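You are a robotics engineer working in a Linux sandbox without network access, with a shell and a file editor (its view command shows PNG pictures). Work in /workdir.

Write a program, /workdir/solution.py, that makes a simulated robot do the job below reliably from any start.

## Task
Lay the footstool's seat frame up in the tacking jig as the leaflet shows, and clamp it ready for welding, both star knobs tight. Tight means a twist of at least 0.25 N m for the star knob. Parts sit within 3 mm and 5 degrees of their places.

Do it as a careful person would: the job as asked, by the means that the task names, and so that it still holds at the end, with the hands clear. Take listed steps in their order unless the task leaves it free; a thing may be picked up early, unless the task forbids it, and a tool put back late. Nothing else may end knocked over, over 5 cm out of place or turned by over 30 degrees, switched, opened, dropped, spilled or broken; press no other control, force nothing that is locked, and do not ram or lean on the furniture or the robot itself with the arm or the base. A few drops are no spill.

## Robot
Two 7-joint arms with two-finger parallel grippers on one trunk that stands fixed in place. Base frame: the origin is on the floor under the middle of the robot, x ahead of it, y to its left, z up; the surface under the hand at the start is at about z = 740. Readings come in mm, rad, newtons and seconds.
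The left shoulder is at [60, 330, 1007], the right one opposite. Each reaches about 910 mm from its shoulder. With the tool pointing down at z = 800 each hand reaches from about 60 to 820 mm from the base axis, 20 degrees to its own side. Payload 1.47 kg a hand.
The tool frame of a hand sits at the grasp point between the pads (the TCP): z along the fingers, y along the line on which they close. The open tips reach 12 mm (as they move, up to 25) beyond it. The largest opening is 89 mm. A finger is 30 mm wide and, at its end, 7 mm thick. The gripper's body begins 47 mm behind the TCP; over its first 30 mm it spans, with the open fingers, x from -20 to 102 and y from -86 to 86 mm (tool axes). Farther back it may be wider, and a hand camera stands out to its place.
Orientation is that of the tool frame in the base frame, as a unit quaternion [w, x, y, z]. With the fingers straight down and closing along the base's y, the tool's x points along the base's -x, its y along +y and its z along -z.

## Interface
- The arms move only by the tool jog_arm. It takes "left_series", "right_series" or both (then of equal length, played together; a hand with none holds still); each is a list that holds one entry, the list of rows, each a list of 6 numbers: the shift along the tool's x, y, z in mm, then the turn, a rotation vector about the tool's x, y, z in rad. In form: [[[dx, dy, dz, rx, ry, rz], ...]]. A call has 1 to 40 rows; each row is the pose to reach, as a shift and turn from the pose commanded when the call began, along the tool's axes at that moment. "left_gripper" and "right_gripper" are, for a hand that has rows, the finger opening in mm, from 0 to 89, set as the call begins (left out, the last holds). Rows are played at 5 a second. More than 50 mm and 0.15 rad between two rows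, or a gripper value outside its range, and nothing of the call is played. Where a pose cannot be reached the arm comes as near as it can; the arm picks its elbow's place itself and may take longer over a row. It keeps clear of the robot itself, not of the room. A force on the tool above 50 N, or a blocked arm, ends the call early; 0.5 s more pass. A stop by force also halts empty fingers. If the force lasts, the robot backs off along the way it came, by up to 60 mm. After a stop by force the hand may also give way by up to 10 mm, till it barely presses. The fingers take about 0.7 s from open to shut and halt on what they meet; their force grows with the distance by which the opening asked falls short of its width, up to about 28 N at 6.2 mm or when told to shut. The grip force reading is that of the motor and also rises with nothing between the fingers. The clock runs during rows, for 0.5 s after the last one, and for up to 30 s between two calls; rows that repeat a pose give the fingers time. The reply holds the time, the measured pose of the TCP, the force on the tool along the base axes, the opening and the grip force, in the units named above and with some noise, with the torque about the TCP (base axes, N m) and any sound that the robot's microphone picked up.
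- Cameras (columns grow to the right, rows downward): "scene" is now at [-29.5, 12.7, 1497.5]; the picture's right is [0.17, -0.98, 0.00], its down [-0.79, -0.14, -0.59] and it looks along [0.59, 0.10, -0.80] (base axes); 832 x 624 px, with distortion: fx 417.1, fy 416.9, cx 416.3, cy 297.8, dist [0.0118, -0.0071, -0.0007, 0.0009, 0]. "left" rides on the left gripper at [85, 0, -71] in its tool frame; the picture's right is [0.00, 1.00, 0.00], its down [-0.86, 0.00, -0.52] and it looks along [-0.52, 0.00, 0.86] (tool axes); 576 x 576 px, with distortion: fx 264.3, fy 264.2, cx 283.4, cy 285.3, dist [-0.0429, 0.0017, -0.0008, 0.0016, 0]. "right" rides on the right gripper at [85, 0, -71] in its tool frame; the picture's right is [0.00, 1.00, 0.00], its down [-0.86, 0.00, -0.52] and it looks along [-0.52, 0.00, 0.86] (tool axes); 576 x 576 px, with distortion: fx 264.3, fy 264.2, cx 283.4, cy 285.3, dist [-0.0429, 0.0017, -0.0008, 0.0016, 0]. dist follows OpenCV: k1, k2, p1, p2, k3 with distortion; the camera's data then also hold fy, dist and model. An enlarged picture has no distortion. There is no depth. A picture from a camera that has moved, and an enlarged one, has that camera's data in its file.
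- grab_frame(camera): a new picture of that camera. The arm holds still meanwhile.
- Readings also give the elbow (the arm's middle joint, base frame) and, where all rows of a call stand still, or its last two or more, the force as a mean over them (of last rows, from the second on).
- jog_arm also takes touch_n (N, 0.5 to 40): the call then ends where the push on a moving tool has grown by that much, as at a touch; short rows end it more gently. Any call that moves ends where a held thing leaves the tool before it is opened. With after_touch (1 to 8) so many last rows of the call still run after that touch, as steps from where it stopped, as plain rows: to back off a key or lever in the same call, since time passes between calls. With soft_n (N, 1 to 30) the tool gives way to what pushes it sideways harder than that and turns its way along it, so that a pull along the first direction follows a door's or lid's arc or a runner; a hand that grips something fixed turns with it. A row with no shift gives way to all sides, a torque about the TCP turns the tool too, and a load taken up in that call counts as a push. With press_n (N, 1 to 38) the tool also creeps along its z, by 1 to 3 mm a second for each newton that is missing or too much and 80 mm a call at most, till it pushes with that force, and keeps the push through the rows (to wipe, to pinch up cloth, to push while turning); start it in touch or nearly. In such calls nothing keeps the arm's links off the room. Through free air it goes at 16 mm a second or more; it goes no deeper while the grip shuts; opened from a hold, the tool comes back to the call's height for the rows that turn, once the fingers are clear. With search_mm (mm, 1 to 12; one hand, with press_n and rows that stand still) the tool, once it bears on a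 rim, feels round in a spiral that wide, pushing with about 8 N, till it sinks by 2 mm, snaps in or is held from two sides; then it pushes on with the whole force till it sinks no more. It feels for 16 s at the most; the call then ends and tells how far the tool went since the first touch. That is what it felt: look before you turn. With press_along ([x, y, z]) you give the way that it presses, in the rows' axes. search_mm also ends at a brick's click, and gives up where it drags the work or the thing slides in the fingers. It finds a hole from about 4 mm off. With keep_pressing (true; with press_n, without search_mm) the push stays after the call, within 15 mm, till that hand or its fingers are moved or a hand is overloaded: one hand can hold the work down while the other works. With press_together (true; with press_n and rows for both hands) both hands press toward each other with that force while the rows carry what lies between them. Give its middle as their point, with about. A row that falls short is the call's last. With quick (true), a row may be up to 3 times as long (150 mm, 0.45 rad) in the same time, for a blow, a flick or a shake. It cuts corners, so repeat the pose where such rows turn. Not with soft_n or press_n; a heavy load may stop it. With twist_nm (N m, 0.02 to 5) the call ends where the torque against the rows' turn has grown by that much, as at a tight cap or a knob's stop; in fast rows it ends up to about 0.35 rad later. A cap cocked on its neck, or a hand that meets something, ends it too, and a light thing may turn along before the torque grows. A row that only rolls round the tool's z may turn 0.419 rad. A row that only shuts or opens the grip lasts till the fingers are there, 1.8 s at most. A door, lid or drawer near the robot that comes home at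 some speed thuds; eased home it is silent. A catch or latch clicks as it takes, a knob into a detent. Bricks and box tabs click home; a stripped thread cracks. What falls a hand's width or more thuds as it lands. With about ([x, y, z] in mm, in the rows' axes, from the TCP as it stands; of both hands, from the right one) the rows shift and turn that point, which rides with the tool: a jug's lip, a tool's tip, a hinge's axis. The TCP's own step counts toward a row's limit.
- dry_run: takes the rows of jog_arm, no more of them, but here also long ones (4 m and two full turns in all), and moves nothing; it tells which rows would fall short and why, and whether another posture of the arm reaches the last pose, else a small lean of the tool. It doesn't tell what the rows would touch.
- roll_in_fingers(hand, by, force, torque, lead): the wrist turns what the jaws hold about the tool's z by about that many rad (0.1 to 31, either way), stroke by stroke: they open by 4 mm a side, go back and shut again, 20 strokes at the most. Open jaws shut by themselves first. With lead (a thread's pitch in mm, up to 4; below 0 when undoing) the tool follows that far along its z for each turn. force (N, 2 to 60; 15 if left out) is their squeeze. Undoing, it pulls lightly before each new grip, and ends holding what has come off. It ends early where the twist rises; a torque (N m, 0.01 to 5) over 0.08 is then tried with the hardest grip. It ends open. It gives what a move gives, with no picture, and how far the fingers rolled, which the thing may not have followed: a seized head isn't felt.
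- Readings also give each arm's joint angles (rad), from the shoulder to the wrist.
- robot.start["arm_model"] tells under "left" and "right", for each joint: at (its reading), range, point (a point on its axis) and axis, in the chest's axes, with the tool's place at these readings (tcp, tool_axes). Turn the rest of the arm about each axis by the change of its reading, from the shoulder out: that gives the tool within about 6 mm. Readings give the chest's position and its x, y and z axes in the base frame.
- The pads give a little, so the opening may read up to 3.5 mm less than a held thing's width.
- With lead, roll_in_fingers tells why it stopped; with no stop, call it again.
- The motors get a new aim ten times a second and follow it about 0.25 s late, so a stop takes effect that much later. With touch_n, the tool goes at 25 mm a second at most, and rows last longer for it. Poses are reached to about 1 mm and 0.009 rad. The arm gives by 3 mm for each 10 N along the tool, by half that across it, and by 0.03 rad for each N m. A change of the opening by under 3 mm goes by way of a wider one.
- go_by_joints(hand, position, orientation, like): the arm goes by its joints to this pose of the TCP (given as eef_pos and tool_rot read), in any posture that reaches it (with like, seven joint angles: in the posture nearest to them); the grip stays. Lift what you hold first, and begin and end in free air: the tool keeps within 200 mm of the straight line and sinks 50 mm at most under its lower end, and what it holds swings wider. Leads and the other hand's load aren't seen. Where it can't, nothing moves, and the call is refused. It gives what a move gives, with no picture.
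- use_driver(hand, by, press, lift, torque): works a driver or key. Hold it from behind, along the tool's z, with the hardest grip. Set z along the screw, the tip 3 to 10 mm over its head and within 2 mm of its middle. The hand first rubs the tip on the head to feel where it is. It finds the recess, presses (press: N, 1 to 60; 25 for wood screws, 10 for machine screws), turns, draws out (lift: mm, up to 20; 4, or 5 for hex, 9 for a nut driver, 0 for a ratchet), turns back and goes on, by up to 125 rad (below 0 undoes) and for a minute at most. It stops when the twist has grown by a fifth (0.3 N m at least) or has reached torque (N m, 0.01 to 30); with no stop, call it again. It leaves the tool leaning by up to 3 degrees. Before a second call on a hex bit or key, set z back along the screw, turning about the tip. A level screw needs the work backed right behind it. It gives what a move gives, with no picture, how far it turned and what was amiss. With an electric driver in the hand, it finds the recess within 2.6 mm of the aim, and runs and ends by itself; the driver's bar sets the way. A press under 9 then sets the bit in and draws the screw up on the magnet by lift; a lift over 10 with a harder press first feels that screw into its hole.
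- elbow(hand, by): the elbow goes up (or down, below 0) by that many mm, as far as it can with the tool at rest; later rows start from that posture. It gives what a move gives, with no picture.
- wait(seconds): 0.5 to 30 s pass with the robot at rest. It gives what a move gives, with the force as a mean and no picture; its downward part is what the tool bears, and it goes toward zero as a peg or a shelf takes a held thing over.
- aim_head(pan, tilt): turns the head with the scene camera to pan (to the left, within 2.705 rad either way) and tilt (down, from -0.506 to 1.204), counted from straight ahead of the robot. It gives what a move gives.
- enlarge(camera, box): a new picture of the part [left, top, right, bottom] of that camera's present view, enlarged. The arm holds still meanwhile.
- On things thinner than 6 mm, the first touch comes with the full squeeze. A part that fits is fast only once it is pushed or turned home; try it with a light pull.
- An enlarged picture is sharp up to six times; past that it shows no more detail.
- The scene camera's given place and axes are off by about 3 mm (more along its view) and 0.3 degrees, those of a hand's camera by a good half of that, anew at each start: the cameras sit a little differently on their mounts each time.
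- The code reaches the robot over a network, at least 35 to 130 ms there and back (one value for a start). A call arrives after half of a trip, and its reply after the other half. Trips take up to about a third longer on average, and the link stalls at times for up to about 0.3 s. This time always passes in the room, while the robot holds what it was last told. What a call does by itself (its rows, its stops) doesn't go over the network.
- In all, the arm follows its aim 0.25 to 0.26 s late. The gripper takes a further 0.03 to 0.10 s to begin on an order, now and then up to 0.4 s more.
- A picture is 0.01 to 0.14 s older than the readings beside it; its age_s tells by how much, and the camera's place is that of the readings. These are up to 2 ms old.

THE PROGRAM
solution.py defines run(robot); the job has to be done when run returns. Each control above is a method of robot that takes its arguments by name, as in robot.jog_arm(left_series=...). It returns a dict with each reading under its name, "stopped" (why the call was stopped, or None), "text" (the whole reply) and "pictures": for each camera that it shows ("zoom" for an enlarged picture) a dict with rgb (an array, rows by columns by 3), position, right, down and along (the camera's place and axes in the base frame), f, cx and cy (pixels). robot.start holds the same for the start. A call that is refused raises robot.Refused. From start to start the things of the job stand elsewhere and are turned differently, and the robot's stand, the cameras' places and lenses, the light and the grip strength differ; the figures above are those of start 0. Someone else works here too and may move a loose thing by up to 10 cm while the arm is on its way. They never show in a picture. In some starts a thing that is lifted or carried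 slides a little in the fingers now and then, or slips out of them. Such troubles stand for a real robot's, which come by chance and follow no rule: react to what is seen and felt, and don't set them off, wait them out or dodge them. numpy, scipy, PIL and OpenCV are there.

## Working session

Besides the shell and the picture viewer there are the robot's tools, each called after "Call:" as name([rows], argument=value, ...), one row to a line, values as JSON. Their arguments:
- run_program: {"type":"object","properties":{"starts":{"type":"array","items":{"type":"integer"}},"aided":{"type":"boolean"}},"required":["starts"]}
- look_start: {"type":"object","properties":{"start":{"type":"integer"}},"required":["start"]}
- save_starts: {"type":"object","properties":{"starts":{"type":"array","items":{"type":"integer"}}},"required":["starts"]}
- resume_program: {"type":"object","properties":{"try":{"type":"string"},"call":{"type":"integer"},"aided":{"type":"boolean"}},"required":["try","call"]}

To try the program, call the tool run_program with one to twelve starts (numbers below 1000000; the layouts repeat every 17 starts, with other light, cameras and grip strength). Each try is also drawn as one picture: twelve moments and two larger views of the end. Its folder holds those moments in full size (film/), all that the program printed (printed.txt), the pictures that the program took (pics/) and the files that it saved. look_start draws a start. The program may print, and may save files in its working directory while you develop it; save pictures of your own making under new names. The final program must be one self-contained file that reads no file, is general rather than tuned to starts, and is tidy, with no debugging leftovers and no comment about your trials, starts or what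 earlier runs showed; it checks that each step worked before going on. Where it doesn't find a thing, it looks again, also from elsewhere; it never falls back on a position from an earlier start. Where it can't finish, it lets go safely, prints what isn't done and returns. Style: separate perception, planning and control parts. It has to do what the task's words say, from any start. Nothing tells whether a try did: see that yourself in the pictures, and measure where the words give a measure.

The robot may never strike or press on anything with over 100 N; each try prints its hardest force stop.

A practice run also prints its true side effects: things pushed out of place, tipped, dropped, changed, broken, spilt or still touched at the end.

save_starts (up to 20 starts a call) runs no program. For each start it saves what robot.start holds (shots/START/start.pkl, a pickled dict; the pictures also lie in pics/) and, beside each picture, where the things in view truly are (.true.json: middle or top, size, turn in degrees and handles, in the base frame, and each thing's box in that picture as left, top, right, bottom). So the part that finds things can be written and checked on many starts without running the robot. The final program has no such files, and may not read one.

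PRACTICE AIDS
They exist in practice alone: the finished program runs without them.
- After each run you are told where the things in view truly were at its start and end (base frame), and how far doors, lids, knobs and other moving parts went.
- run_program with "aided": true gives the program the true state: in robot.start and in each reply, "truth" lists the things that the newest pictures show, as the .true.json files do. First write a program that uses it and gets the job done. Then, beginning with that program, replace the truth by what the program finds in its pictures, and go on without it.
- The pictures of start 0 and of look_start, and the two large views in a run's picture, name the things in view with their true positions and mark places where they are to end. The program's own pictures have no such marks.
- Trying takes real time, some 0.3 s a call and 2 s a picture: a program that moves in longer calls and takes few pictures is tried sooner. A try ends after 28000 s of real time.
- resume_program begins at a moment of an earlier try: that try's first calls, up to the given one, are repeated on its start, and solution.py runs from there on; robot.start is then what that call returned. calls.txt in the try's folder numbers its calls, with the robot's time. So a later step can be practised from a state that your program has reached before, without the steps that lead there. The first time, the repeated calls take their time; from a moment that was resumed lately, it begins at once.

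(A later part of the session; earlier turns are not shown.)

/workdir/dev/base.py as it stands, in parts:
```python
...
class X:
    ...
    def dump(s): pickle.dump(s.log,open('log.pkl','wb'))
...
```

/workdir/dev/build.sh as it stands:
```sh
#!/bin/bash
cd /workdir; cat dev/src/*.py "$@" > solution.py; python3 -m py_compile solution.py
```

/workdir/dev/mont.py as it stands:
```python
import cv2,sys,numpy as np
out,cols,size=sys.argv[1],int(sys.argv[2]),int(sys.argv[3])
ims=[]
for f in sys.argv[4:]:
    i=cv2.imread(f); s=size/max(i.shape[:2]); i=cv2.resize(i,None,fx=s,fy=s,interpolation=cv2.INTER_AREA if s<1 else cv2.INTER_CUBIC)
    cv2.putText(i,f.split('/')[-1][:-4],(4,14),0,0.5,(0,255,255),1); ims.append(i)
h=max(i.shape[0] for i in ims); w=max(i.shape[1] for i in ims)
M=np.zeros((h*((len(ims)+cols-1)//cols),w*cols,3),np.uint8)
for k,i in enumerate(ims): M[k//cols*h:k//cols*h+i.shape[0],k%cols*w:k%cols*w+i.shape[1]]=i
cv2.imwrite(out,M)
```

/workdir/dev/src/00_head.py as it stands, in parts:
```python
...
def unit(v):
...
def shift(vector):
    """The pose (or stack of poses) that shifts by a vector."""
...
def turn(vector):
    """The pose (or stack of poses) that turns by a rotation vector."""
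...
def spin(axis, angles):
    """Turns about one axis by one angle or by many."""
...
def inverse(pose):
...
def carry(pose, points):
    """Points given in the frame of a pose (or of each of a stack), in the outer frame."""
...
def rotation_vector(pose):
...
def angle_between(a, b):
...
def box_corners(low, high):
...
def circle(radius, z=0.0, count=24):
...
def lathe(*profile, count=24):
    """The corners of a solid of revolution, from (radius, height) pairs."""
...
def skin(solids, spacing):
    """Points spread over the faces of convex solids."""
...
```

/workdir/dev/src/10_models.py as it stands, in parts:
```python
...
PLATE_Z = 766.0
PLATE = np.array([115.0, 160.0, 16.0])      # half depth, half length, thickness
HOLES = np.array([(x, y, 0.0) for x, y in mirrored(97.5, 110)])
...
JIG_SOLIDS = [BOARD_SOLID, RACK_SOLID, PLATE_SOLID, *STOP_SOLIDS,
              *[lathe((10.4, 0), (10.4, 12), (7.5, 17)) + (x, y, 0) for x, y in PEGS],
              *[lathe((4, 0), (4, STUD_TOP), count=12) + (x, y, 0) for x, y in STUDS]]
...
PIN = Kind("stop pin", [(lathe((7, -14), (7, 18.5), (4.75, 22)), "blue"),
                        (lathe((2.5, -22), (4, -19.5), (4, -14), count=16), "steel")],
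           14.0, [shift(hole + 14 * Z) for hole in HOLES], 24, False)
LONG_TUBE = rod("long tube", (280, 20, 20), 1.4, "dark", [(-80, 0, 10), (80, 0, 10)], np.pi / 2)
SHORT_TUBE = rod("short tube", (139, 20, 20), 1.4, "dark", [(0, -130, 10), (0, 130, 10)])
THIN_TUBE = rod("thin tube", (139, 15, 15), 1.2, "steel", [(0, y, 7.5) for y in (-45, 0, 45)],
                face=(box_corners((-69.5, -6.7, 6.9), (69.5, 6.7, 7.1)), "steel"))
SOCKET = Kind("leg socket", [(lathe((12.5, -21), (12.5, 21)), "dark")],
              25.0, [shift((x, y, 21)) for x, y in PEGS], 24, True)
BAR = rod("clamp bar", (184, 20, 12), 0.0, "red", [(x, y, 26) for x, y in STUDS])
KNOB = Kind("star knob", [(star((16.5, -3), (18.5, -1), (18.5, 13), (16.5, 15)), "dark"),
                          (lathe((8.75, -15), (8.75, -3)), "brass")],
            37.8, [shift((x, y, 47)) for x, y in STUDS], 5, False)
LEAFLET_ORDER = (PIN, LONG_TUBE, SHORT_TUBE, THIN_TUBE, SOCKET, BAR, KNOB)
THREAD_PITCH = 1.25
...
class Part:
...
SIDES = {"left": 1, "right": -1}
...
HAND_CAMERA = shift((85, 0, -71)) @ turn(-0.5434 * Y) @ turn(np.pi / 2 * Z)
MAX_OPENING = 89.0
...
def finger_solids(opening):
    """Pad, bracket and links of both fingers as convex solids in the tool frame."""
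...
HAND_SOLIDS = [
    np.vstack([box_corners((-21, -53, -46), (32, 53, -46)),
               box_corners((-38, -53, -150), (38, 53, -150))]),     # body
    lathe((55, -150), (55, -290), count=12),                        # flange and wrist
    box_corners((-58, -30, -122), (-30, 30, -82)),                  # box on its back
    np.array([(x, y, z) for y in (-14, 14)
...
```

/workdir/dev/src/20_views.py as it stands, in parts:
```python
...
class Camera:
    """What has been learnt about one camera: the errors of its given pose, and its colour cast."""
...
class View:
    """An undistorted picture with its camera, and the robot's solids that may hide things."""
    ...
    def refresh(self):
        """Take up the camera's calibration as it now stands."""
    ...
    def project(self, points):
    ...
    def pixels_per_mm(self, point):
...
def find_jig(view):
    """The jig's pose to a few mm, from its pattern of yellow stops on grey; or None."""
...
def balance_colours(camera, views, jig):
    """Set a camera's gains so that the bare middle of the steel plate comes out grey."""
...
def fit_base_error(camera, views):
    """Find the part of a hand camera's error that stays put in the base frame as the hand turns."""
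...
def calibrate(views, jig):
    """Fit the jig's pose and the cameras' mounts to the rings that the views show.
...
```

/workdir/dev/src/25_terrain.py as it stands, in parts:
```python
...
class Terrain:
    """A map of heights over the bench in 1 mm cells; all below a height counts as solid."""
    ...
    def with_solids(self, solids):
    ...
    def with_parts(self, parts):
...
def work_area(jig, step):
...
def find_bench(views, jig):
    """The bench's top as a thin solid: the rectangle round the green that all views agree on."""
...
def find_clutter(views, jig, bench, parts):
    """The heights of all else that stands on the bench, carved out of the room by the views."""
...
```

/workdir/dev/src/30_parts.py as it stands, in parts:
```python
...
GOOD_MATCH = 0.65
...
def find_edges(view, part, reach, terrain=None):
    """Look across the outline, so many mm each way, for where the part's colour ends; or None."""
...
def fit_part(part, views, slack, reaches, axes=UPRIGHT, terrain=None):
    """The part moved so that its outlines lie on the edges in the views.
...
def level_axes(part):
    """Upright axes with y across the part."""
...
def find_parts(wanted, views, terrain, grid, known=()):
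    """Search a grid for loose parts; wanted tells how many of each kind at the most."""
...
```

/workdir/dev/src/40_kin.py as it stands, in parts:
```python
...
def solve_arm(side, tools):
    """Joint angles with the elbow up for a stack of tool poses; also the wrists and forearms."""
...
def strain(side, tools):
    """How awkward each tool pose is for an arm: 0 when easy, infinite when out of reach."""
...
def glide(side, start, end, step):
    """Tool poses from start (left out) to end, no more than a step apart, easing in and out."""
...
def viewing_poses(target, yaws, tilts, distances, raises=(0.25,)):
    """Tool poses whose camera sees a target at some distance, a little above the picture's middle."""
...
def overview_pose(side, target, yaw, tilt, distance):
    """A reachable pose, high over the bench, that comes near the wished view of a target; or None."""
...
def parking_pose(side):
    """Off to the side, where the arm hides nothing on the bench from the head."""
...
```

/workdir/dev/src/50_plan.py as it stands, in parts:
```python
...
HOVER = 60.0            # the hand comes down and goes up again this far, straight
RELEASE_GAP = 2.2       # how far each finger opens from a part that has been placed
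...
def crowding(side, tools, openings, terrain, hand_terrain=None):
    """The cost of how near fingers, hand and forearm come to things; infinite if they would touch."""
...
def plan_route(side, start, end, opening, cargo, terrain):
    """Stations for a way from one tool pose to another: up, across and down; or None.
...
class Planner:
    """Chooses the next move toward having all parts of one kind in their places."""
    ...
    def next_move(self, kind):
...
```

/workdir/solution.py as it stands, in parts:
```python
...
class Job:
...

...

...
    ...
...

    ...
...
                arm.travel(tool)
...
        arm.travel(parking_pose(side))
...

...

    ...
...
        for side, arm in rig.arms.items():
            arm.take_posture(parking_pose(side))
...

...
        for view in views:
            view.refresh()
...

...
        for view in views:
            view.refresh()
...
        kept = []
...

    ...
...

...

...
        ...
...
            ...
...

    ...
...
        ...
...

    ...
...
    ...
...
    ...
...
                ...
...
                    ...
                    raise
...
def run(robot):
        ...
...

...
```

```bash
cd /workdir/dev; tail -20 src/50_plan.py | head -5; grep -c plan_route src/50_plan.py; sed -i 's/found,cands=S.find_parts/cands=found=S.find_parts/' t10.py
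cat >> src/30_parts.py <<'EOF'


def relocate(part, views, terrain):
    """Fit anew a part that is taken to rest where it was last seen."""
    yaw = 1e-3 if part.kind.repeats > 5 and not part.is_lying else 0.01 if part.kind.is_rod else 0.1
    return fit_part(part, views, (1.0, 1.0, 0.05, 1e-3, 1e-3, yaw), (4, 2.5, 1.5), level_axes(part), terrain)


def locate_in_hand(part, tool, views, terrain=None):
    """Fit a held part; between the pads it can slide and pitch, and a round one can spin."""
    across = tool[:3, 1]
    forward = unit(np.cross(across, part.pose[:3, 2]))
    axes = shift(np.zeros(3))
    axes[:3, :3] = np.column_stack([forward, across, np.cross(forward, across)])
    slack = (3, 0.15, 3, 0.005, 0.1, 0.15 if part.kind is KNOB else 0.003)
    return fit_part(part, views, slack, (8, 5, 3, 2, 1.5), axes, terrain)


def locate_in_jig(part, views, terrain):
    """Fit a part that should sit in its place; it may be a little off or askew."""
    yaw = 1e-3 if part.kind.repeats > 5 else 0.3 if part.kind is KNOB else 0.05
    return fit_part(part, views, (2, 2, 2, 0.03, 0.03, yaw), (5, 3, 2, 1.5), level_axes(part), terrain)


def misplacement(part, goal):
    """How far a part is from a pose, in mm and in rad, whichever way round it lies."""
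    offset = np.linalg.norm(part.middle - goal[:3, 3])
    axes = (0, 2) if part.kind.is_rod else (2,)
    angles = [angle_between(part.pose[:3, axis], goal[:3, axis]) for axis in axes]
    return offset, max(min(angle, np.pi - angle) if part.kind.reversible else angle for angle in angles)
EOF
cat > src/60_control.py <<'EOF'


# =============================================================================
# Control
# =============================================================================

class Trouble(Exception):
    """A step did not go as planned."""


class Arm:
    """One arm: keeps track of its commanded pose and plays paths given in the base frame."""

    def __init__(self, rig, side):
        self.rig, self.side = rig, side
        self.aim = self.pose

    def reading(self, name):
        return self.rig.readings[f"{self.side}_{name}"]

    @property
    def pose(self):
        w, x, y, z = self.reading("tool_rot")
        return shift(self.reading("eef_pos")) @ turn(Rotation.from_quat((x, y, z, w)).as_rotvec())

    @property
    def opening(self):
        return self.reading("gripper_width")

    def holds(self, kind):
        return -4.5 < self.opening - kind.width < 2.5

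    def rows(self, path):
        steps = inverse(self.aim) @ np.asarray(path)
        return np.c_[steps[:, :3, 3], rotation_vector(steps)]

    def play(self, path, grip=None, **options):
        """Go through tool poses; returns why the arm stopped early, or None."""
        path = list(path)
        while path:
            rows = self.rows(path[:40])
            too_far = np.flatnonzero(np.linalg.norm(rows[:, 3:], axis=1) > 2.8)
            count = too_far[0] if len(too_far) else len(rows)
            order = {f"{self.side}_series": [rows[:count].tolist()], **options}
            if grip is not None:
                order[f"{self.side}_gripper"] = float(grip)
            reply = self.rig.call("jog_arm", **order)
            if reply["stopped"] or any("out of reach" in key for key in reply):
                self.aim = self.pose
                return reply["stopped"] or "out of reach"
            self.aim, path = path[count - 1], path[count:]
        return None

    def travel(self, *stations, grip=None, step=45.0):
        """Move through free air by way of stations, with a short rest at each."""
        path, here = [], self.aim
        for station in stations:
            path += [*glide(self.side, here, station, step), station]
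            here = station
        stopped = self.play(path, grip)
        if stopped:
            raise Trouble(f"the {self.side} arm was stopped: {stopped}")

    def trim(self, tool):
        """Come to a nearby pose as exactly as the motors allow."""
        for _ in range(3):
            if (np.abs((self.pose - tool)[:3, 3]).max() < 0.6
                    and np.abs(rotation_vector(inverse(self.pose) @ tool)).max() < 0.007):
                break
            self.aim = self.pose
            self.travel(tool, step=15.0)
        self.aim = tool

    def feel(self, tool, force, gently=0.0):
        """Go straight to a pose, the last stretch slowly; returns whether a touch ended it sooner."""
        start = self.aim
        length = max(np.linalg.norm((tool - start)[:3, 3]), 1e-3)
        slow = min(gently, length)
        marks = np.r_[np.linspace(0, length - slow, int(np.ceil((length - slow) / 5)) + 1)[1:],
                      np.linspace(length - slow, length, int(np.ceil(slow / 1.5)) + 1)[1:], length]
        path = shift(np.outer(marks / length - 1, (tool - start)[:3, 3])) @ tool
        stopped = self.play(path, touch_n=force)
        if stopped and "as much as was asked" not in stopped:
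            raise Trouble(f"the {self.side} arm was stopped: {stopped}")
        return bool(stopped)

    def set_grip(self, opening):
        self.play([self.aim] * 2, opening)

    def search(self, radius, force):
        """Feel round for the hole under a held part that bears on a rim, and push it in."""
        self.play([self.aim] * 3, search_mm=radius, press_n=force,
                  press_along=(self.aim[:3, :3].T @ -Z).tolist())
        self.aim = self.pose

    def screw(self, angle, torque):
        """Turn the knob between the jaws down its thread; returns the reply."""
        reply = self.rig.call("roll_in_fingers", hand=self.side, by=angle, force=25.0,
                              torque=torque, lead=THREAD_PITCH)
        self.aim = self.pose
        return reply

    def take_posture(self, tool):
        """Go to a pose by the joints, into the posture with the elbow up."""
        x, y, z, w = Rotation.from_matrix(tool[:3, :3]).as_quat().tolist()
        self.rig.call("go_by_joints", hand=self.side, position=tool[:3, 3].tolist(),
                      orientation=[w, x, y, z], like=solve_arm(self.side, tool[None])[0][0].tolist())
        self.aim = tool if np.linalg.norm((self.pose - tool)[:3, 3]) < 2 else self.pose

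    def solids(self):
        """Convex solids round the whole arm as it stands."""
        model = self.rig.robot.start["arm_model"][self.side]
        pose, joints = shift(self.rig.readings["chest position"]), []
        for point, axis, angle, zero in zip(model["point"], model["axis"],
                                            self.reading("joint angles"), model["at"]):
            joints.append(carry(pose, point))
            pose = pose @ shift(point) @ turn(unit(np.array(axis)) * (angle - zero)) \
                @ shift(-np.array(point))
        ball = lathe((45, -66), (80, -25), (80, 25), (45, 66), count=10)
        links = [np.vstack([ball + a, ball + b]) for a, b in zip(joints, joints[1:6])]
        links.append(1.6 * ball + joints[1])
        return links + [carry(self.pose, solid) for solid in HAND_SOLIDS + finger_solids(self.opening)]


class Rig:
    """The robot: its latest readings, its two arms and its three cameras."""

    def __init__(self, robot):
        self.robot = robot
        self.readings = dict(robot.start)
        self.arms = {side: Arm(self, side) for side in SIDES}
        self.cameras = {name: Camera() for name in ("scene", *SIDES)}
        self.lenses = {name: View(picture, self.cameras[name])
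                       for name, picture in robot.start["pictures"].items()}

    def call(self, control, **order):
        try:
            reply = getattr(self.robot, control)(**order)
        except self.robot.Refused as refusal:
            raise Trouble(f"{control} was refused: {refusal}") from None
        self.readings.update(reply)
        return reply

    def look(self, name, points=None):
        """An enlarged view of some points from one camera; without points, a wide one."""
        lens = self.lenses[name]
        if name in self.arms:
            lens.given = self.arms[name].pose @ HAND_CAMERA
        lens.refresh()
        low, high = np.zeros(2), lens.size.astype(float)
        if points is not None:
            pixels = np.clip(lens.project(points), 0, lens.size)
            low, high = pixels.min(0), pixels.max(0)
        elif name in self.arms:
            low, high = lens.size * (0.08, 0), lens.size * (0.92, 0.84)
        size = lens.size * np.clip(((high - low) / lens.size).max(), 1 / 6, 1)
        corner = np.clip((low + high - size) / 2, 0, lens.size - size)
        box = np.r_[corner, corner + size].round().astype(int).tolist()
        picture = self.call("enlarge", camera=name, box=box)["pictures"]["zoom"]
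        blockers = []
        for side, arm in self.arms.items():
            solids = arm.solids()
            if side == name:
                solids = [carry(arm.pose, solid)
                          for solid in HAND_SOLIDS[:1] + finger_solids(arm.opening)]
            blockers += solids
        return View(picture, self.cameras[name], self.arms[name].pose if name in self.arms else None,
                    blockers)

    def look_at(self, name, part, margin=14.0):
        half = part.kind.half + margin
        return self.look(name, carry(part.pose, box_corners(-half, half)))
EOF
cat > src/70_job.py <<'EOF'


# =============================================================================
# The job
# =============================================================================

BOARD_VIEWS = (((-60, 400, -20), 0.0, 0.35), ((60, 380, -20), 1.3, 0.1), ((60, 330, -20), -1.5, 0.15))
JIG_VIEWS = ((-2.4, 0.0), (-1.3, 0.55), (-0.3, 0.1), (0.0, 0.6), (1.3, 0.05))     # (yaw, tilt), left hand
ENTRY = {PIN: 8.0, LONG_TUBE: 36.0, SHORT_TUBE: 20.0, THIN_TUBE: 20.0, SOCKET: 20.0, BAR: 26.0, KNOB: 14.0}
TIGHT = 0.45            # N m
MAX_SETBACKS = 20


class Job:
    """Holds what is known about the bench and works through the leaflet."""

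    def __init__(self, rig):
        self.rig = rig
        self.jig = self.ground = None
        self.parts = []
        self.tight = set()

    def goal(self, kind, place):
        return self.jig @ kind.places[place]

    def terrain(self, without=None):
        return self.ground.with_parts([part for part in self.parts if part is not without])

    # ---- getting about

    def go(self, arm, tool, grip=None, cargo=None):
        """Take a hand, and the part in it, to a pose by a clear way."""
        points = np.zeros((0, 3)) if cargo is None else carry(cargo.held, skin([cargo.part.kind.corners], 8.0))
        stations = plan_route(arm.side, arm.aim, tool, round(arm.opening if grip is None else grip),
                              points, self.terrain(cargo and cargo.part))
        if stations is None:
            raise Trouble(f"there is no clear way for the {arm.side} hand")
        arm.travel(*stations, grip=grip)

    def park(self, *sides):
        for side in sides:
            arm, tool = self.rig.arms[side], parking_pose(side)
            if np.linalg.norm((arm.aim - tool)[:3, 3]) > 5:
                self.go(arm, tool)

    # ---- looking round

    def tour(self, side, close):
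        """Wide views of one half of the board from a hand's camera; on request also close ones of the plate."""
        arm, sign, wide, near = self.rig.arms[side], SIDES[side], [], []
        plate = carry(self.jig, box_corners(-PLATE * (1.05, 0.95, 0), PLATE * (1.05, 0.95, 0)))
        for target, yaw, tilt in BOARD_VIEWS:
            tool = overview_pose(side, carry(self.jig, np.multiply(target, (1, sign, 1))), yaw * sign, tilt, 400)
            if tool is not None:
                arm.travel(tool, grip=MAX_OPENING)
                wide.append(self.rig.look(side))
        for index, (yaw, tilt) in enumerate(JIG_VIEWS):
            tool = overview_pose(side, self.jig[:3, 3], yaw * sign, tilt, 320)
            if tool is not None and (close or index in (0, 2)):
                arm.travel(tool)
                near += [self.rig.look(side, plate)] if close else []
                wide += [self.rig.look(side)] if index in (0, 2) else []
        arm.travel(parking_pose(side))
        return wide, near

    def ring_views(self, side):
        """Views of a ring from as near as a held part will be."""
        arm, sign, views = self.rig.arms[side], SIDES[side], []
        hole = carry(self.jig, HOLES[0] * (1, -sign, 1))
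        for yaw in (0.3, -1.3):
            tools = viewing_poses(hole, sign * yaw + np.linspace(-0.4, 0.4, 5), (0.0, 0.2, 0.4), [165], (0.2,))
            costs = strain(side, tools) + crowding(side, tools, (MAX_OPENING,), self.terrain())
            if np.isfinite(costs.min()):
                self.go(arm, tools[costs.argmin()])
                views.append(self.rig.look(side, hole + box_corners((-30, -30, 0), (30, 30, 0))))
        self.park(side)
        return views

    def half_views(self):
        return [self.rig.look("scene", carry(self.jig, box_corners((-270, -40 * sign, -26), (300, 570 * sign, 0))))
                for sign in SIDES.values()]

    def set_up(self):
        """Find the jig, calibrate the cameras on it, and find the parts."""
        rig = self.rig
        for side, arm in rig.arms.items():
            arm.take_posture(parking_pose(side))
        self.jig = find_jig(rig.look("scene"))
        if self.jig is None:
            raise Trouble("the jig is not in sight")
        plate = carry(self.jig, box_corners(-PLATE * (1.05, 0.95, 0), PLATE * (1.05, 0.95, 0)))
        close, wide = [rig.look("scene", plate)], self.half_views()
        balance_colours(rig.cameras["scene"], close, self.jig)
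        for side in SIDES:
            far, near = self.tour(side, close=True)
            balance_colours(rig.cameras[side], near, self.jig)
            fit_base_error(rig.cameras[side], far + near)
            wide, close = wide + far, close + near
        self.align(close)
        self.take_stock(wide)
        self.align(close + [view for side in SIDES for view in self.ring_views(side)])
        self.take_stock(wide)

    def align(self, views):
        for view in views:
            view.refresh()
        result = calibrate(views, self.jig)
        if result is None or result[1] > 0.6:
            raise Trouble("the jig's rings could not be made out")
        self.jig = result[0]

    def take_stock(self, views):
        """Bring the list of parts and the map of the bench up to date."""
        for view in views:
            view.refresh()
        grid = work_area(self.jig, 1.0)
        fixtures = [bench := find_bench(views, self.jig)] + [carry(self.jig, solid) for solid in JIG_SOLIDS]
        bare = Terrain(grid, np.zeros(grid.shape, np.float32)).with_solids(fixtures)
        kept = []
        for part in self.parts:
            around = bare.with_parts([other for other in self.parts if other is not part])
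            seen = relocate(part, views, around) if part.place is None else locate_in_jig(part, views, around)
            if part.place is None and seen.match > GOOD_MATCH:
                kept.append(seen)
            elif part.place is not None and self.is_seated(seen):
                kept.append(part)
        wanted = {kind: count for kind in LEAFLET_ORDER
                  if (count := len(kind.places) - sum(part.kind is kind for part in kept))}
        self.parts = kept + find_parts(wanted, views, bare, work_area(self.jig, 2.5), kept)
        self.ground = Terrain(grid, find_clutter(views, self.jig, bench, self.parts)).with_solids(fixtures)

    def survey(self):
        self.park(*SIDES)
        self.take_stock(self.half_views() + [view for side in SIDES for view in self.tour(side, False)[0]])

    def is_seated(self, seen):
        offset, angle = misplacement(seen, self.goal(seen.kind, seen.place))
        return seen.match > 0.45 and offset < 2.5 and angle < np.radians(4)

    # ---- handling one part

    def take(self, arm, move):
        """Grip a part and lift it."""
        part = move.part
        self.go(arm, shift(HOVER * Z) @ move.pick, move.opening)
        seen = relocate(part, [self.rig.look_at(arm.side, part)], self.terrain(part))
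        offset, angle = misplacement(seen, part.pose)
        if seen.match < 0.5 or offset > 3.5 or angle > 0.15:
            raise Trouble(f"a {part.kind.name} is not where it was")
        move.pick = seen.pose @ inverse(part.pose) @ move.pick
        part.pose, part.place = seen.pose, None
        arm.trim(shift(HOVER * Z) @ move.pick)
        if arm.feel(move.pick, 3.0) and arm.pose[2, 3] > move.pick[2, 3] + 1.5:
            raise Trouble(f"the fingers touched something on the way to a {part.kind.name}")
        arm.set_grip(0.0)
        if not arm.holds(part.kind):
            raise Trouble(f"the fingers missed a {part.kind.name}")
        move.held = inverse(arm.pose) @ move.pick @ move.held
        arm.travel(shift(HOVER * Z) @ move.pick, step=15.0)

    def check_hold(self, arm, move):
        """See how the part now sits in the fingers."""
        kind = move.part.kind
        if not arm.holds(kind):
            raise Trouble(f"a {kind.name} slipped out of the fingers")
        guess = Part(kind, arm.pose @ move.held)
        views = [self.rig.look_at(name, guess) for name in (arm.side, "scene")[:1 + kind.is_rod]]
        seen = locate_in_hand(guess, arm.pose, views)
        if seen.match < 0.45:
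            raise Trouble(f"a {kind.name} does not show in the fingers")
        move.held = inverse(arm.pose) @ seen.pose

    def put(self, arm, move):
        """Carry the held part to its target and lower it till it sits."""
        kind = move.part.kind
        entry = 2.0 if move.place is None else ENTRY[kind]
        rest = shift(entry * (kind is KNOB and move.place is not None) * Z) @ move.target
        self.go(arm, shift(HOVER * Z) @ move.target @ inverse(move.held), cargo=move)
        for _ in range(4):
            self.check_hold(arm, move)
            release = rest @ inverse(move.held)
            start = shift((entry + 6) * Z) @ move.target @ inverse(move.held)
            arm.travel(shift((arm.aim - start)[2, 3] * Z) @ start, step=15.0)
            arm.feel(start, 3.0)
            arm.trim(start)
            arm.feel(shift(-1.5 * Z) @ release, 4.0, gently=entry + 8)
            if arm.pose[2, 3] > release[2, 3] + 1.5:
                arm.search(3.0, 10.0)
            if arm.pose[2, 3] < release[2, 3] + 1.5:
                return
            arm.travel(shift(10 * Z) @ start, step=15.0)
        raise Trouble(f"a {kind.name} would not go into its place")

    def tighten(self, arm, move):
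        for _ in range(8):
            reply = arm.screw(31.0, TIGHT)
            if reply["stopped"]:
                break
        self.tight.add(move.place)

    def leave(self, arm, move):
        """Let go of a part, draw back and see that it sits as it should."""
        part = move.part
        arm.set_grip(part.kind.width + 2 * RELEASE_GAP)
        part.place = move.place
        part.pose = move.target if move.place is None else self.goal(part.kind, move.place)
        arm.travel(shift(HOVER * Z) @ arm.aim, step=15.0)
        view = self.rig.look_at(arm.side, part)
        if move.place is None:
            part.pose = relocate(part, [view], self.terrain(part)).pose
        elif not self.is_seated(locate_in_jig(part, [view], self.terrain(part))):
            raise Trouble(f"a {part.kind.name} does not seem to sit in its place")

    def carry_out(self, move):
        arm = self.rig.arms[move.side]
        self.park(*(side for side in SIDES if side != move.side))
        self.take(arm, move)
        self.put(arm, move)
        if move.part.kind is KNOB and move.place is not None:
            self.tighten(arm, move)
        self.leave(arm, move)

    def back_off(self):
        """Open the hands and lift them clear."""
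        for arm in self.rig.arms.values():
            if arm.pose[2, 3] < PLATE_Z + 150:
                arm.set_grip(min(arm.opening + 8, MAX_OPENING))
                arm.travel(shift(HOVER * Z) @ arm.aim, step=15.0)

    # ---- the whole

    def missing(self):
        """The kinds of which not all are in place, in the leaflet's order."""
        return [kind for kind in LEAFLET_ORDER if len(kind.places) > sum(
            part.kind is kind and part.place is not None for part in self.parts)]

    def work(self):
        setbacks = 0
        while self.missing():
            kind = self.missing()[0]
            try:
                move = Planner(self.jig, self.ground, self.parts).next_move(kind)
                if move is None:
                    raise Trouble(f"no {kind.name} can be brought to its place")
                self.carry_out(move)
            except Trouble as trouble:
                setbacks += 1
                if setbacks > MAX_SETBACKS:
                    raise
                print(f"Looking again, as {trouble}.")
                self.back_off()
                self.survey()


def run(robot):
    job = Job(Rig(robot))
    try:
        job.set_up()
        job.work()
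        job.park(*SIDES)
        print("The frame is laid up and clamped.")
    except Trouble as trouble:
        print(f"Stopped, as {trouble}. Not done: {', '.join(kind.name + 's' for kind in job.missing())}.")
EOF
cat > log.py <<'EOF'


# ---- development logging (not part of the final program)
import pickle, time as _time, os as _os
_T0=_time.time(); _N=[0]; _LOG=open('log.txt','w'); _RIG=[None]
def _p(*a):
    print(f"[{_N[0]} {_RIG[0].readings['time_s'] if _RIG[0] else 0:.0f}]",*a,file=_LOG,flush=True)
def _r(a,n=1): return np.round(np.asarray(a,float),n).tolist()
_call=Rig.call
def call(self,control,**o):
    _RIG[0]=self; _N[0]+=1
    r=_call(self,control,**o)
    side=o.get('hand') or ('left' if 'left_series' in o else 'right')
    if control in('roll_in_fingers',) or 'search_mm' in o: _p(control,' | '.join(l for l in r['text'].split('\n') if not any(k in l for k in('_elbow','joint angles','chest','head pan','time_s',('right_' if side=='left' else 'left_')))))
    elif r['stopped'] or any('out of reach' in k for k in r): _p('  stop:',(r['stopped'] or [k for k in r if 'reach' in k][0])[:110],_r(r[side+'_eef_pos']),'F',r[side+'_contact_force'],'w',r[side+'_gripper_width'])
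    for k in r:
        if 'sound' in k or 'heard' in k: _p('  sound',k,r[k])
    return r
Rig.call=call
def _draw(part,views,tag):
    ims=[]
    for v in views[:6]:
        px=v.project(carry(part.pose,part.kind.corners)); sc=v.pixels_per_mm(part.middle)
        lo,hi=np.clip(px.min(0)-14*sc,0,v.size),np.clip(px.max(0)+14*sc,0,v.size); w=(hi-lo).max()
        if w<5: continue
        o=(lo+hi)/2-w/2; k=400/w
        im=cv2.warpAffine(np.clip(v.colour*1.3,0,255).astype(np.uint8),np.array([[k,0,-k*o[0]],[0,k,-k*o[1]]]),(400,400),flags=cv2.INTER_CUBIC)
        e=find_edges(v,part,1.5)
        if e is not None:
            for p,q,s in zip((v.project(e.points)-o)*k,(v.project(e.points+e.planes*e.gaps[:,None])-o)*k,e.strength):
                cv2.circle(im,tuple(np.round(q).astype(int)),1,(int(255*(1-s)),int(255*s),0),-1)
                cv2.circle(im,tuple(np.round(p).astype(int)),0,(255,255,255),-1)
        cv2.putText(im,f'{_N[0]} {tag} {part.match:.2f}',(4,18),0,.55,(255,255,0),2); ims.append(im)
    if ims: cv2.imwrite(f'd{_N[0]:03d}_{tag}.jpg',np.hstack(ims)[...,::-1])
def _pk(v): return dict(name=[n for n,c in _RIG[0].cameras.items() if c is v.camera][0],rgb=cv2.imencode('.png',v.rgb)[1],f=v.focal,cx=v.centre[0]+.5,cy=v.centre[1]+.5,position=v.given[:3,3],right=v.given[:3,0],down=v.given[:3,1],along=v.given[:3,2],tool=v.tool,blockers=v.blockers)
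def _dump(tag,views,**more):
    j=_JOB[0]
    pickle.dump(dict(views=[_pk(v) for v in views],cams={n:vars(c) for n,c in _RIG[0].cameras.items()},jig=j.jig,parts=[(p.kind.name,p.pose,p.place) for p in j.parts],**more),open(f'v{_N[0]:03d}_{tag}.pkl','wb'))
_JOB=[None]; _QUIET=[False]
def _wrapfit(name,tag):
    f=globals()[name]
    def g(part,*a,**k):
        r=f(part,*a,**k); views=[x for x in a if isinstance(x,list)][0]
        if not _QUIET[0]:
            ax=a[0] if tag=='hand' else np.eye(4)
            _p(f'  {tag} m{r.match:.2f} d',_r((r.middle-part.middle)@ax[:3,:3]),'deg',_r(np.degrees(rotation_vector(r.pose@inverse(part.pose))@ax[:3,:3])))
            _draw(r,views,tag); _dump(tag,views,kind=part.kind.name,guess=part.pose,fit=r.pose,tool=ax)
        return r
    globals()[name]=g
for _n,_t in (('relocate','loose'),('locate_in_hand','hand'),('locate_in_jig','seat')): _wrapfit(_n,_t)
def _wrap(cls,name,before=None,after=None):
    f=getattr(cls,name)
    def g(self,*a,**k):
        if before: before(self,*a,**k)
        r=f(self,*a,**k)
        if after: after(self,r,*a,**k)
        return r
    setattr(cls,name,g)
_lean=lambda t:int(round(np.degrees(angle_between(t[:3,2],-Z))))
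def _stock0(j,views): _JOB[0]=j; _QUIET[0]=True; _dump('stock',views); j._old=list(j.parts)
def _stock1(j,r,views):
    _QUIET[0]=False
    _p('STOCK',len(j.parts),'placed',sum(p.place is not None for p in j.parts),'jig',_r(j.jig[:3,3],2),'real',round(_time.time()-_T0))
    for p in j.parts:
        if j._old and not any(o.kind is p.kind and np.linalg.norm(o.middle-p.middle)<2 and o.place==p.place for o in j._old): _p('   new',p.kind.name,_r(p.middle),'z axis',_r(p.pose[:3,2],2),'m',round(p.match,2),p.place)
_wrap(Job,'take_stock',_stock0,_stock1)
_wrap(Job,'carry_out',lambda j,m:_p('MOVE',m.part.kind.name,_r(m.part.middle,0),'>',m.place,m.side,f'c{m.cost:.1f} lean {_lean(m.pick)}/{_lean(m.target@inverse(m.held))} open {m.opening}'))
_wrap(Arm,'feel',None,lambda a,r,tool,force,gently=0:(gently or r) and _p('  feel',r,'err',_r((a.pose-tool)[:3,3]),'F',a.reading('contact_force'),'T',a.reading('wrist_torque')))
_wrap(Arm,'set_grip',None,lambda a,r,o:o==0 and _p('  grip',a.opening,a.reading('finger_force'),'F',a.reading('contact_force')))
_ti=Trouble.__init__
def _tinit(self,m): _ti(self,m); _p('TROUBLE',m)
Trouble.__init__=_tinit
MAX_SETBACKS=3
_run=run
def run(robot):
    _run(robot); _p('END real',round(_time.time()-_T0))
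EOF
bash build.sh dev/log.py && echo ok
```

```text
        return best

    def next_move(self, kind):
        loose = [part for part in self.parts if part.kind is kind and part.place is None]
        taken = [part.place for part in self.parts if part.kind is kind]
1
ok
```

Call:
run_program(starts=[0,5])

```text
start 0: the program ran to its end; ended at 395 s after 205 calls; force stops 0; side effects: sj pin1 is still touched; picture: runs/010_start0/film.png
truly, at the start (base frame, mm): blue stop pin middle [438.0, 390.0, 772.0], turned 119.0 degrees; blue stop pin middle [408.0, 352.0, 772.0], turned 75.0 degrees; blue stop pin middle [498.0, 394.0, 772.0], turned -63.0 degrees; blue stop pin middle [479.0, 528.0, 762.0], turned -130.0 degrees; long tube middle [555.0, 295.0, 760.0], turned 0.0 degrees; short tube middle [400.0, 450.0, 760.0], turned -89.0 degrees; red clamp bar middle [652.0, 426.0, 756.0], turned -175.0 degrees; long tube middle [555.0, -115.0, 760.0], turned 0.0 degrees; short tube middle [639.0, 348.0, 760.0], turned 0.0 degrees; red clamp bar middle [615.0, -225.0, 756.0], turned 0.0 degrees; thin tube middle [523.0, -359.0, 747.0], turned -176.0 degrees; thin tube middle [639.0, -168.0, 757.0], turned 0.0 degrees; thin tube middle [369.0, -66.0, 747.0], turned 89.0 degrees; round leg socket middle [754.0, -202.0, 761.0], turned 53.0 degrees; round leg socket middle [437.0, -197.0, 771.0], turned 99.0 degrees; round leg socket middle [715.0, -362.0, 761.0], turned 40.0 degrees
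truly, at the end (base frame, mm): blue stop pin middle [492.0, -20.0, 780.0], turned 84.0 degrees; blue stop pin middle [687.0, 199.0, 841.0], turned 15.0 degrees; blue stop pin middle [492.0, 200.0, 780.0], turned -62.0 degrees; blue stop pin middle [688.0, -20.0, 780.0], turned 49.0 degrees; long tube middle [555.0, 295.0, 760.0], turned 0.0 degrees; short tube middle [400.0, 450.0, 760.0], turned -89.0 degrees; red clamp bar middle [652.0, 426.0, 756.0], turned -175.0 degrees; long tube middle [555.0, -115.0, 760.0], turned 0.0 degrees; short tube middle [639.0, 348.0, 760.0], turned 0.0 degrees; red clamp bar middle [615.0, -225.0, 756.0], turned 0.0 degrees; thin tube middle [523.0, -359.0, 747.0], turned -176.0 degrees; thin tube middle [639.0, -168.0, 757.0], turned 0.0 degrees; thin tube middle [369.0, -66.0, 747.0], turned 89.0 degrees; round leg socket middle [754.0, -202.0, 761.0], turned 53.0 degrees; round leg socket middle [437.0, -197.0, 771.0], turned 99.0 degrees; round leg socket middle [715.0, -362.0, 761.0], turned 40.0 degrees
Looking again, as a stop pin does not seem to sit in its place.
Looking again, as a stop pin does not seem to sit in its place.
Looking again, as a stop pin does not seem to sit in its place.
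Stopped, as a stop pin does not show in the fingers. Not done: stop pins, long tubes, short tubes, thin tubes, leg sockets, clamp bars, star knobs.

start 5: the program ran to its end; ended at 449 s after 219 calls; force stops 0; side effects: none; picture: runs/010_start5/film.png
truly, at the start (base frame, mm): blue stop pin middle [546.0, 293.0, 772.0], turned 114.0 degrees; blue stop pin middle [618.0, 295.0, 772.0], turned 129.0 degrees; blue stop pin middle [426.0, 192.0, 762.0], turned -149.0 degrees; blue stop pin middle [414.0, 322.0, 762.0], turned 115.0 degrees; long tube middle [605.0, 195.0, 760.0], turned 0.0 degrees; short tube middle [521.0, 248.0, 760.0], turned 0.0 degrees; red clamp bar middle [754.0, 351.0, 756.0], turned -156.0 degrees; long tube middle [605.0, -215.0, 760.0], turned 0.0 degrees; short tube middle [689.0, 248.0, 760.0], turned 0.0 degrees; red clamp bar middle [665.0, -325.0, 756.0], turned 0.0 degrees; thin tube middle [448.0, -320.0, 757.0], turned 84.0 degrees; thin tube middle [661.0, -286.0, 757.0], turned 4.0 degrees; thin tube middle [447.0, -4.0, 757.0], turned -89.0 degrees; round leg socket middle [416.0, -432.0, 761.0], turned -26.0 degrees; round leg socket middle [799.0, -430.0, 761.0], turned 111.0 degrees; round leg socket middle [403.0, -108.0, 752.0], turned 88.0 degrees
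truly, at the end (base frame, mm): blue stop pin middle [542.0, 101.0, 780.0], turned -79.0 degrees; blue stop pin middle [468.0, 22.0, 757.0], turned -163.0 degrees; blue stop pin middle [543.0, -120.0, 780.0], turned -178.0 degrees; blue stop pin middle [811.0, 136.0, 747.0], turned -35.0 degrees; long tube middle [605.0, 195.0, 760.0], turned 0.0 degrees; short tube middle [521.0, 248.0, 760.0], turned 0.0 degrees; red clamp bar middle [754.0, 351.0, 756.0], turned -156.0 degrees; long tube middle [605.0, -215.0, 760.0], turned 0.0 degrees; short tube middle [689.0, 248.0, 760.0], turned 0.0 degrees; red clamp bar middle [665.0, -325.0, 756.0], turned 0.0 degrees; thin tube middle [448.0, -320.0, 757.0], turned 84.0 degrees; thin tube middle [661.0, -286.0, 757.0], turned 4.0 degrees; thin tube middle [446.0, -4.0, 757.0], turned -89.0 degrees; round leg socket middle [416.0, -432.0, 761.0], turned -26.0 degrees; round leg socket middle [799.0, -430.0, 761.0], turned 111.0 degrees; round leg socket middle [403.0, -108.0, 752.0], turned 88.0 degrees
Looking again, as a stop pin does not show in the fingers.
Looking again, as a stop pin does not seem to sit in its place.
Looking again, as a stop pin does not show in the fingers.
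Stopped, as no stop pin can be brought to its place. Not done: stop pins, long tubes, short tubes, thin tubes, leg sockets, clamp bars, star knobs.
```

```bash
cd /workdir/runs; cut -c1-220 010_start0/log.txt; echo; cut -c1-220 010_start5/log.txt; ls 010_start0 | head -50 | tr '\n' ' '
```

```text
[46 72] STOCK 19 placed 0 jig [589.92, 89.84, 766.17] real 125
[56 110] STOCK 19 placed 0 jig [589.92, 89.87, 766.2] real 174
[56 110] MOVE stop pin [498.0, 394.0, 772.0] > 1 left c0.1 lean 0/0 open 24.0
[58 117]   loose m1.00 d [0.4, 0.0, -0.0] deg [-0.0, -0.0, -0.0]
[63 124]   grip 13.7 28.3 F [0.4, 0.9, 0.3]
[66 129]   hand m0.89 d [0.7, 0.1, 2.7] deg [-0.0, -13.6, -0.0]
[70 136]   stop: stopped in row 9 (left hand): the force on the tool changed by as much as was asked; the commanded pose now li [488.3, 200.6, 804.2] F [0.3, 0.6, 0.1] w 13.7
[70 136]   feel True err [-0.2, 1.2, 6.0] F [0.3, 0.6, 0.1] T [0.0, 0.0, 0.0]
[71 141] jog_arm left_eef_pos: [486.0, 200.7, 797.9] | left_tool_rot: [0.0, 0.993, 0.005, 0.117] | left_contact_force: [-0.3, -0.6, -0.3] | left_mean force: [-2.14, 0.61, 7.26] | left_wrist_torque: [-0.01, 0.01, -0.02] |
[74 144]   seat m0.77 d [1.8, 0.5, 1.4] deg [-0.5, -5.1, 0.0]
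[74 144] TROUBLE a stop pin does not seem to sit in its place
[103 198] STOCK 19 placed 1 jig [589.92, 89.87, 766.2] real 324
[103 198] MOVE stop pin [438.0, 390.0, 772.0] > 0 left c0.2 lean 0/0 open 24.0
[105 204]   loose m1.00 d [0.4, -0.0, 0.0] deg [-0.0, -0.0, -0.0]
[109 210]   grip 14.2 27.9 F [0.5, 0.3, 0.2]
[112 216]   hand m0.89 d [0.3, -0.1, 2.7] deg [0.1, -14.0, 0.0]
[118 225]   stop: stopped in row 9 (left hand): the force on the tool changed by as much as was asked; the commanded pose now li [487.7, -17.5, 804.5] F [-0.3, -0.7, 0.0] w 14.2
[118 225]   feel True err [0.0, -0.6, 6.6] F [-0.3, -0.7, 0.0] T [0.0, 0.03, 0.03]
[119 230] jog_arm left_eef_pos: [484.5, -15.7, 798.1] | left_tool_rot: [0.029, 0.959, -0.256, 0.123] | left_contact_force: [0.9, 0.5, 1.1] | left_mean force: [-1.31, 1.6, 6.66] | left_wrist_torque: [0.0, 0.02, -0.03] | l
[122 233]   seat m0.78 d [1.6, -1.0, 1.2] deg [-2.6, -4.6, -0.0]
[122 233] TROUBLE a stop pin does not seem to sit in its place
[151 288] STOCK 19 placed 2 jig [589.92, 89.87, 766.2] real 476
[151 288] MOVE stop pin [479.0, 528.0, 762.0] > 2 left c0.3 lean 10/10 open 24.0
[153 295]   loose m1.00 d [0.0, 0.3, 0.0] deg [-0.0, 0.0, 0.0]
[155 299]   grip 14.0 28.0 F [-1.1, -0.8, 2.2]
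[159 309]   hand m0.99 d [-0.5, -0.2, 0.1] deg [-0.0, -0.2, -0.0]
[164 317]   feel False err [-0.5, 0.1, 1.1] F [-0.1, -0.7, 1.1] T [0.02, 0.0, 0.03]
[167 320]   seat m0.81 d [1.1, -1.5, 1.0] deg [-4.8, -2.1, -0.0]
[167 320] TROUBLE a stop pin does not seem to sit in its place
[196 376] STOCK 19 placed 3 jig [589.92, 89.87, 766.2] real 607
[196 376] MOVE stop pin [408.0, 352.0, 772.0] > 3 left c0.4 lean 20/20 open 24.0
[198 383]   loose m0.98 d [-0.0, 0.2, -0.0] deg [0.0, 0.0, -0.0]
[202 390]   grip 13.8 27.7 F [0.0, 0.3, 0.0]
[205 395]   hand m-0.23 d [7.7, 0.0, -3.0] deg [-0.0, 10.2, 0.0]
[205 395] TROUBLE a stop pin does not show in the fingers
[205 395] END real 637

[46 73] STOCK 19 placed 0 jig [640.02, -9.71, 766.43] real 125
[56 110] STOCK 19 placed 0 jig [640.0, -9.72, 766.45] real 175
[56 110] MOVE stop pin [546.0, 293.0, 772.0] > 1 left c0.1 lean 0/0 open 24.0
[58 118]   loose m0.99 d [-0.3, -0.2, 0.0] deg [0.0, -0.0, 0.0]
[63 125]   grip 14.4 26.0 F [0.0, 0.3, 0.4]
[66 132]   hand m0.26 d [0.5, 0.1, -0.4] deg [0.1, 1.3, -0.0]
[66 132] TROUBLE a stop pin does not show in the fingers
[95 188] STOCK 18 placed 0 jig [640.0, -9.72, 766.45] real 299
[95 188] MOVE stop pin [618.0, 295.0, 772.0] > 1 left c0.1 lean 0/0 open 24.0
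[97 196]   loose m0.99 d [-0.4, -0.2, -0.0] deg [0.0, 0.0, 0.0]
[102 203]   grip 13.9 25.9 F [-0.2, 0.1, -0.3]
[105 208]   hand m0.93 d [-0.7, 0.1, 0.8] deg [0.0, 2.1, -0.0]
[107 211]   stop: stopped in row 5 (left hand): the force on the tool changed by as much as was asked; the commanded pose now li [544.6, 98.9, 839.6] F [0.2, 0.2, 1.0] w 13.9
[107 211]   feel True err [0.9, 0.4, 28.7] F [0.2, 0.2, 1.0] T [0.02, 0.0, -0.01]
[111 216]   stop: stopped in row 5 (left hand): the force on the tool changed by as much as was asked; the commanded pose now li [542.2, 97.9, 802.0] F [-0.3, 0.4, -0.2] w 13.6
[111 216]   feel True err [-1.5, -0.6, 6.6] F [-0.3, 0.4, -0.2] T [-0.03, 0.04, -0.06]
[112 225] jog_arm left_eef_pos: [537.5, 105.7, 797.1] | left_tool_rot: [-0.011, 0.913, -0.408, -0.017] | left_contact_force: [-0.9, 0.3, 8.9] | left_mean force: [-1.75, 0.35, 7.1] | left_wrist_torque: [0.01, -0.02, -0.01
[115 228]   seat m0.39 d [2.8, -5.7, 1.0] deg [-2.6, 1.0, -0.0]
[115 228] TROUBLE a stop pin does not seem to sit in its place
[144 284] STOCK 19 placed 0 jig [640.0, -9.72, 766.45] real 472
[144 284]    new stop pin [550.3, 89.1, 781.1] z axis [0.58, -0.69, -0.43] m 0.91 None
[144 284]    new stop pin [533.9, 110.7, 773.0] z axis [-0.66, 0.75, 0.0] m 0.77 None
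[144 284] MOVE stop pin [426.0, 193.0, 762.0] > 0 right c0.1 lean 0/0 open 24.0
[146 294]   loose m1.00 d [-0.7, -0.2, 0.0] deg [0.0, -0.0, -0.0]
[151 302]   grip 13.6 25.7 F [0.2, 1.2, 0.0]
[154 307]   hand m0.59 d [-2.0, -0.2, 5.6] deg [-0.0, -8.9, 0.0]
[158 315]   stop: stopped in row 11 (right hand): the force on the tool changed by as much as was asked; the commanded pose now  [540.7, -120.5, 806.6] F [-0.5, -0.3, 0.8] w 13.6
[158 315]   feel True err [1.2, 0.1, 3.4] F [-0.5, -0.3, 0.8] T [-0.02, 0.0, 0.02]
[159 324] jog_arm right_eef_pos: [537.3, -117.5, 799.2] | right_tool_rot: [0.017, 0.962, -0.262, 0.076] | right_contact_force: [-0.7, -0.4, 1.0] | right_mean force: [-0.86, 0.07, 7.1] | right_wrist_torque: [0.02, 0.02, -
[162 327]   seat m0.76 d [1.8, -1.4, 0.5] deg [-1.9, -3.5, -0.0]
[162 327] MOVE stop pin [414.0, 323.0, 762.0] > 3 left c0.4 lean 20/20 open 24.0
[165 337]   loose m0.92 d [-0.9, 0.1, 0.0] deg [0.0, -0.0, 0.0]
[168 342]   grip 14.0 25.9 F [0.4, -0.5, 0.0]
[171 350]   hand m0.33 d [-2.5, 0.0, 4.7] deg [-0.0, 0.8, 0.0]
[171 350] TROUBLE a stop pin does not show in the fingers
[201 410] STOCK 19 placed 1 jig [640.0, -9.72, 766.45] real 667
[201 410]    new stop pin [811.4, 136.3, 747.0] z axis [-0.58, -0.82, 0.0] m 0.99 None
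[201 410]    new stop pin [468.0, 21.9, 757.0] z axis [0.3, -0.95, 0.0] m 0.95 None
[201 410] MOVE stop pin [534.0, 111.0, 773.0] > 1 right c2.8 lean 35/55 open 24.0
[203 418]   loose m0.92 d [-0.2, -0.3, 0.0] deg [0.0, 0.0, -0.3]
[206 424]   grip 13.6 26.2 F [0.1, -0.5, -0.3]
[210 436]   hand m0.46 d [-0.0, 0.1, -0.2] deg [-0.0, 0.8, 0.1]
[216 445]   feel False err [-0.7, 0.4, 1.5] F [-0.1, -0.5, 1.8] T [-0.02, 0.01, -0.01]
[219 448]   seat m0.93 d [0.5, 0.5, -1.7] deg [0.2, 0.8, -0.0]
[219 448] TROUBLE no stop pin can be brought to its place
[219 448] END real 728
calls.txt d058_loose.jpg d066_hand.jpg d074_seat.jpg d105_loose.jpg d112_hand.jpg d122_seat.jpg d153_loose.jpg d159_hand.jpg d167_seat.jpg d198_loose.jpg d205_hand.jpg film film.png log.txt pics printed.txt solution.py v046_stock.pkl v056_stock.pkl v058_loose.pkl v066_hand.pkl v074_seat.pkl v103_stock.pkl v105_loose.pkl v112_hand.pkl v122_seat.pkl v151_stock.pkl v153_loose.pkl v159_hand.pkl v167_seat.pkl v196_stock.pkl v198_loose.pkl v205_hand.pkl 
```

```bash
cd /workdir/runs; python3 ../dev/mont.py ../dev/m.png 4 400 010_start0/d058* 010_start0/d066* 010_start0/d074* 010_start0/d159* 010_start0/d205* 010_start5/d066* 010_start5/d154* 010_start5/d171*; sed -n '70,71p' 010_start0/calls.txt | cut -c1-400; grep -m1 jog_arm 010_start0/log.txt
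```

```text
70 135.7 s jog_arm
71 141.0 s jog_arm
[71 141] jog_arm left_eef_pos: [486.0, 200.7, 797.9] | left_tool_rot: [0.0, 0.993, 0.005, 0.117] | left_contact_force: [-0.3, -0.6, -0.3] | left_mean force: [-2.14, 0.61, 7.26] | left_wrist_torque: [-0.01, 0.01, -0.02] | left_gripper_width: 13.7 | left_finger_force: 27.7 | left joints allow a turn about the tool's z of: [4.189, -2.443] | the left tool went since the first touch: [-2.3, -0.1, -6.1] | stopped in row 3 (left hand): it sank and bears again, or is held from two sides; the commanded pose is now the measured one
```

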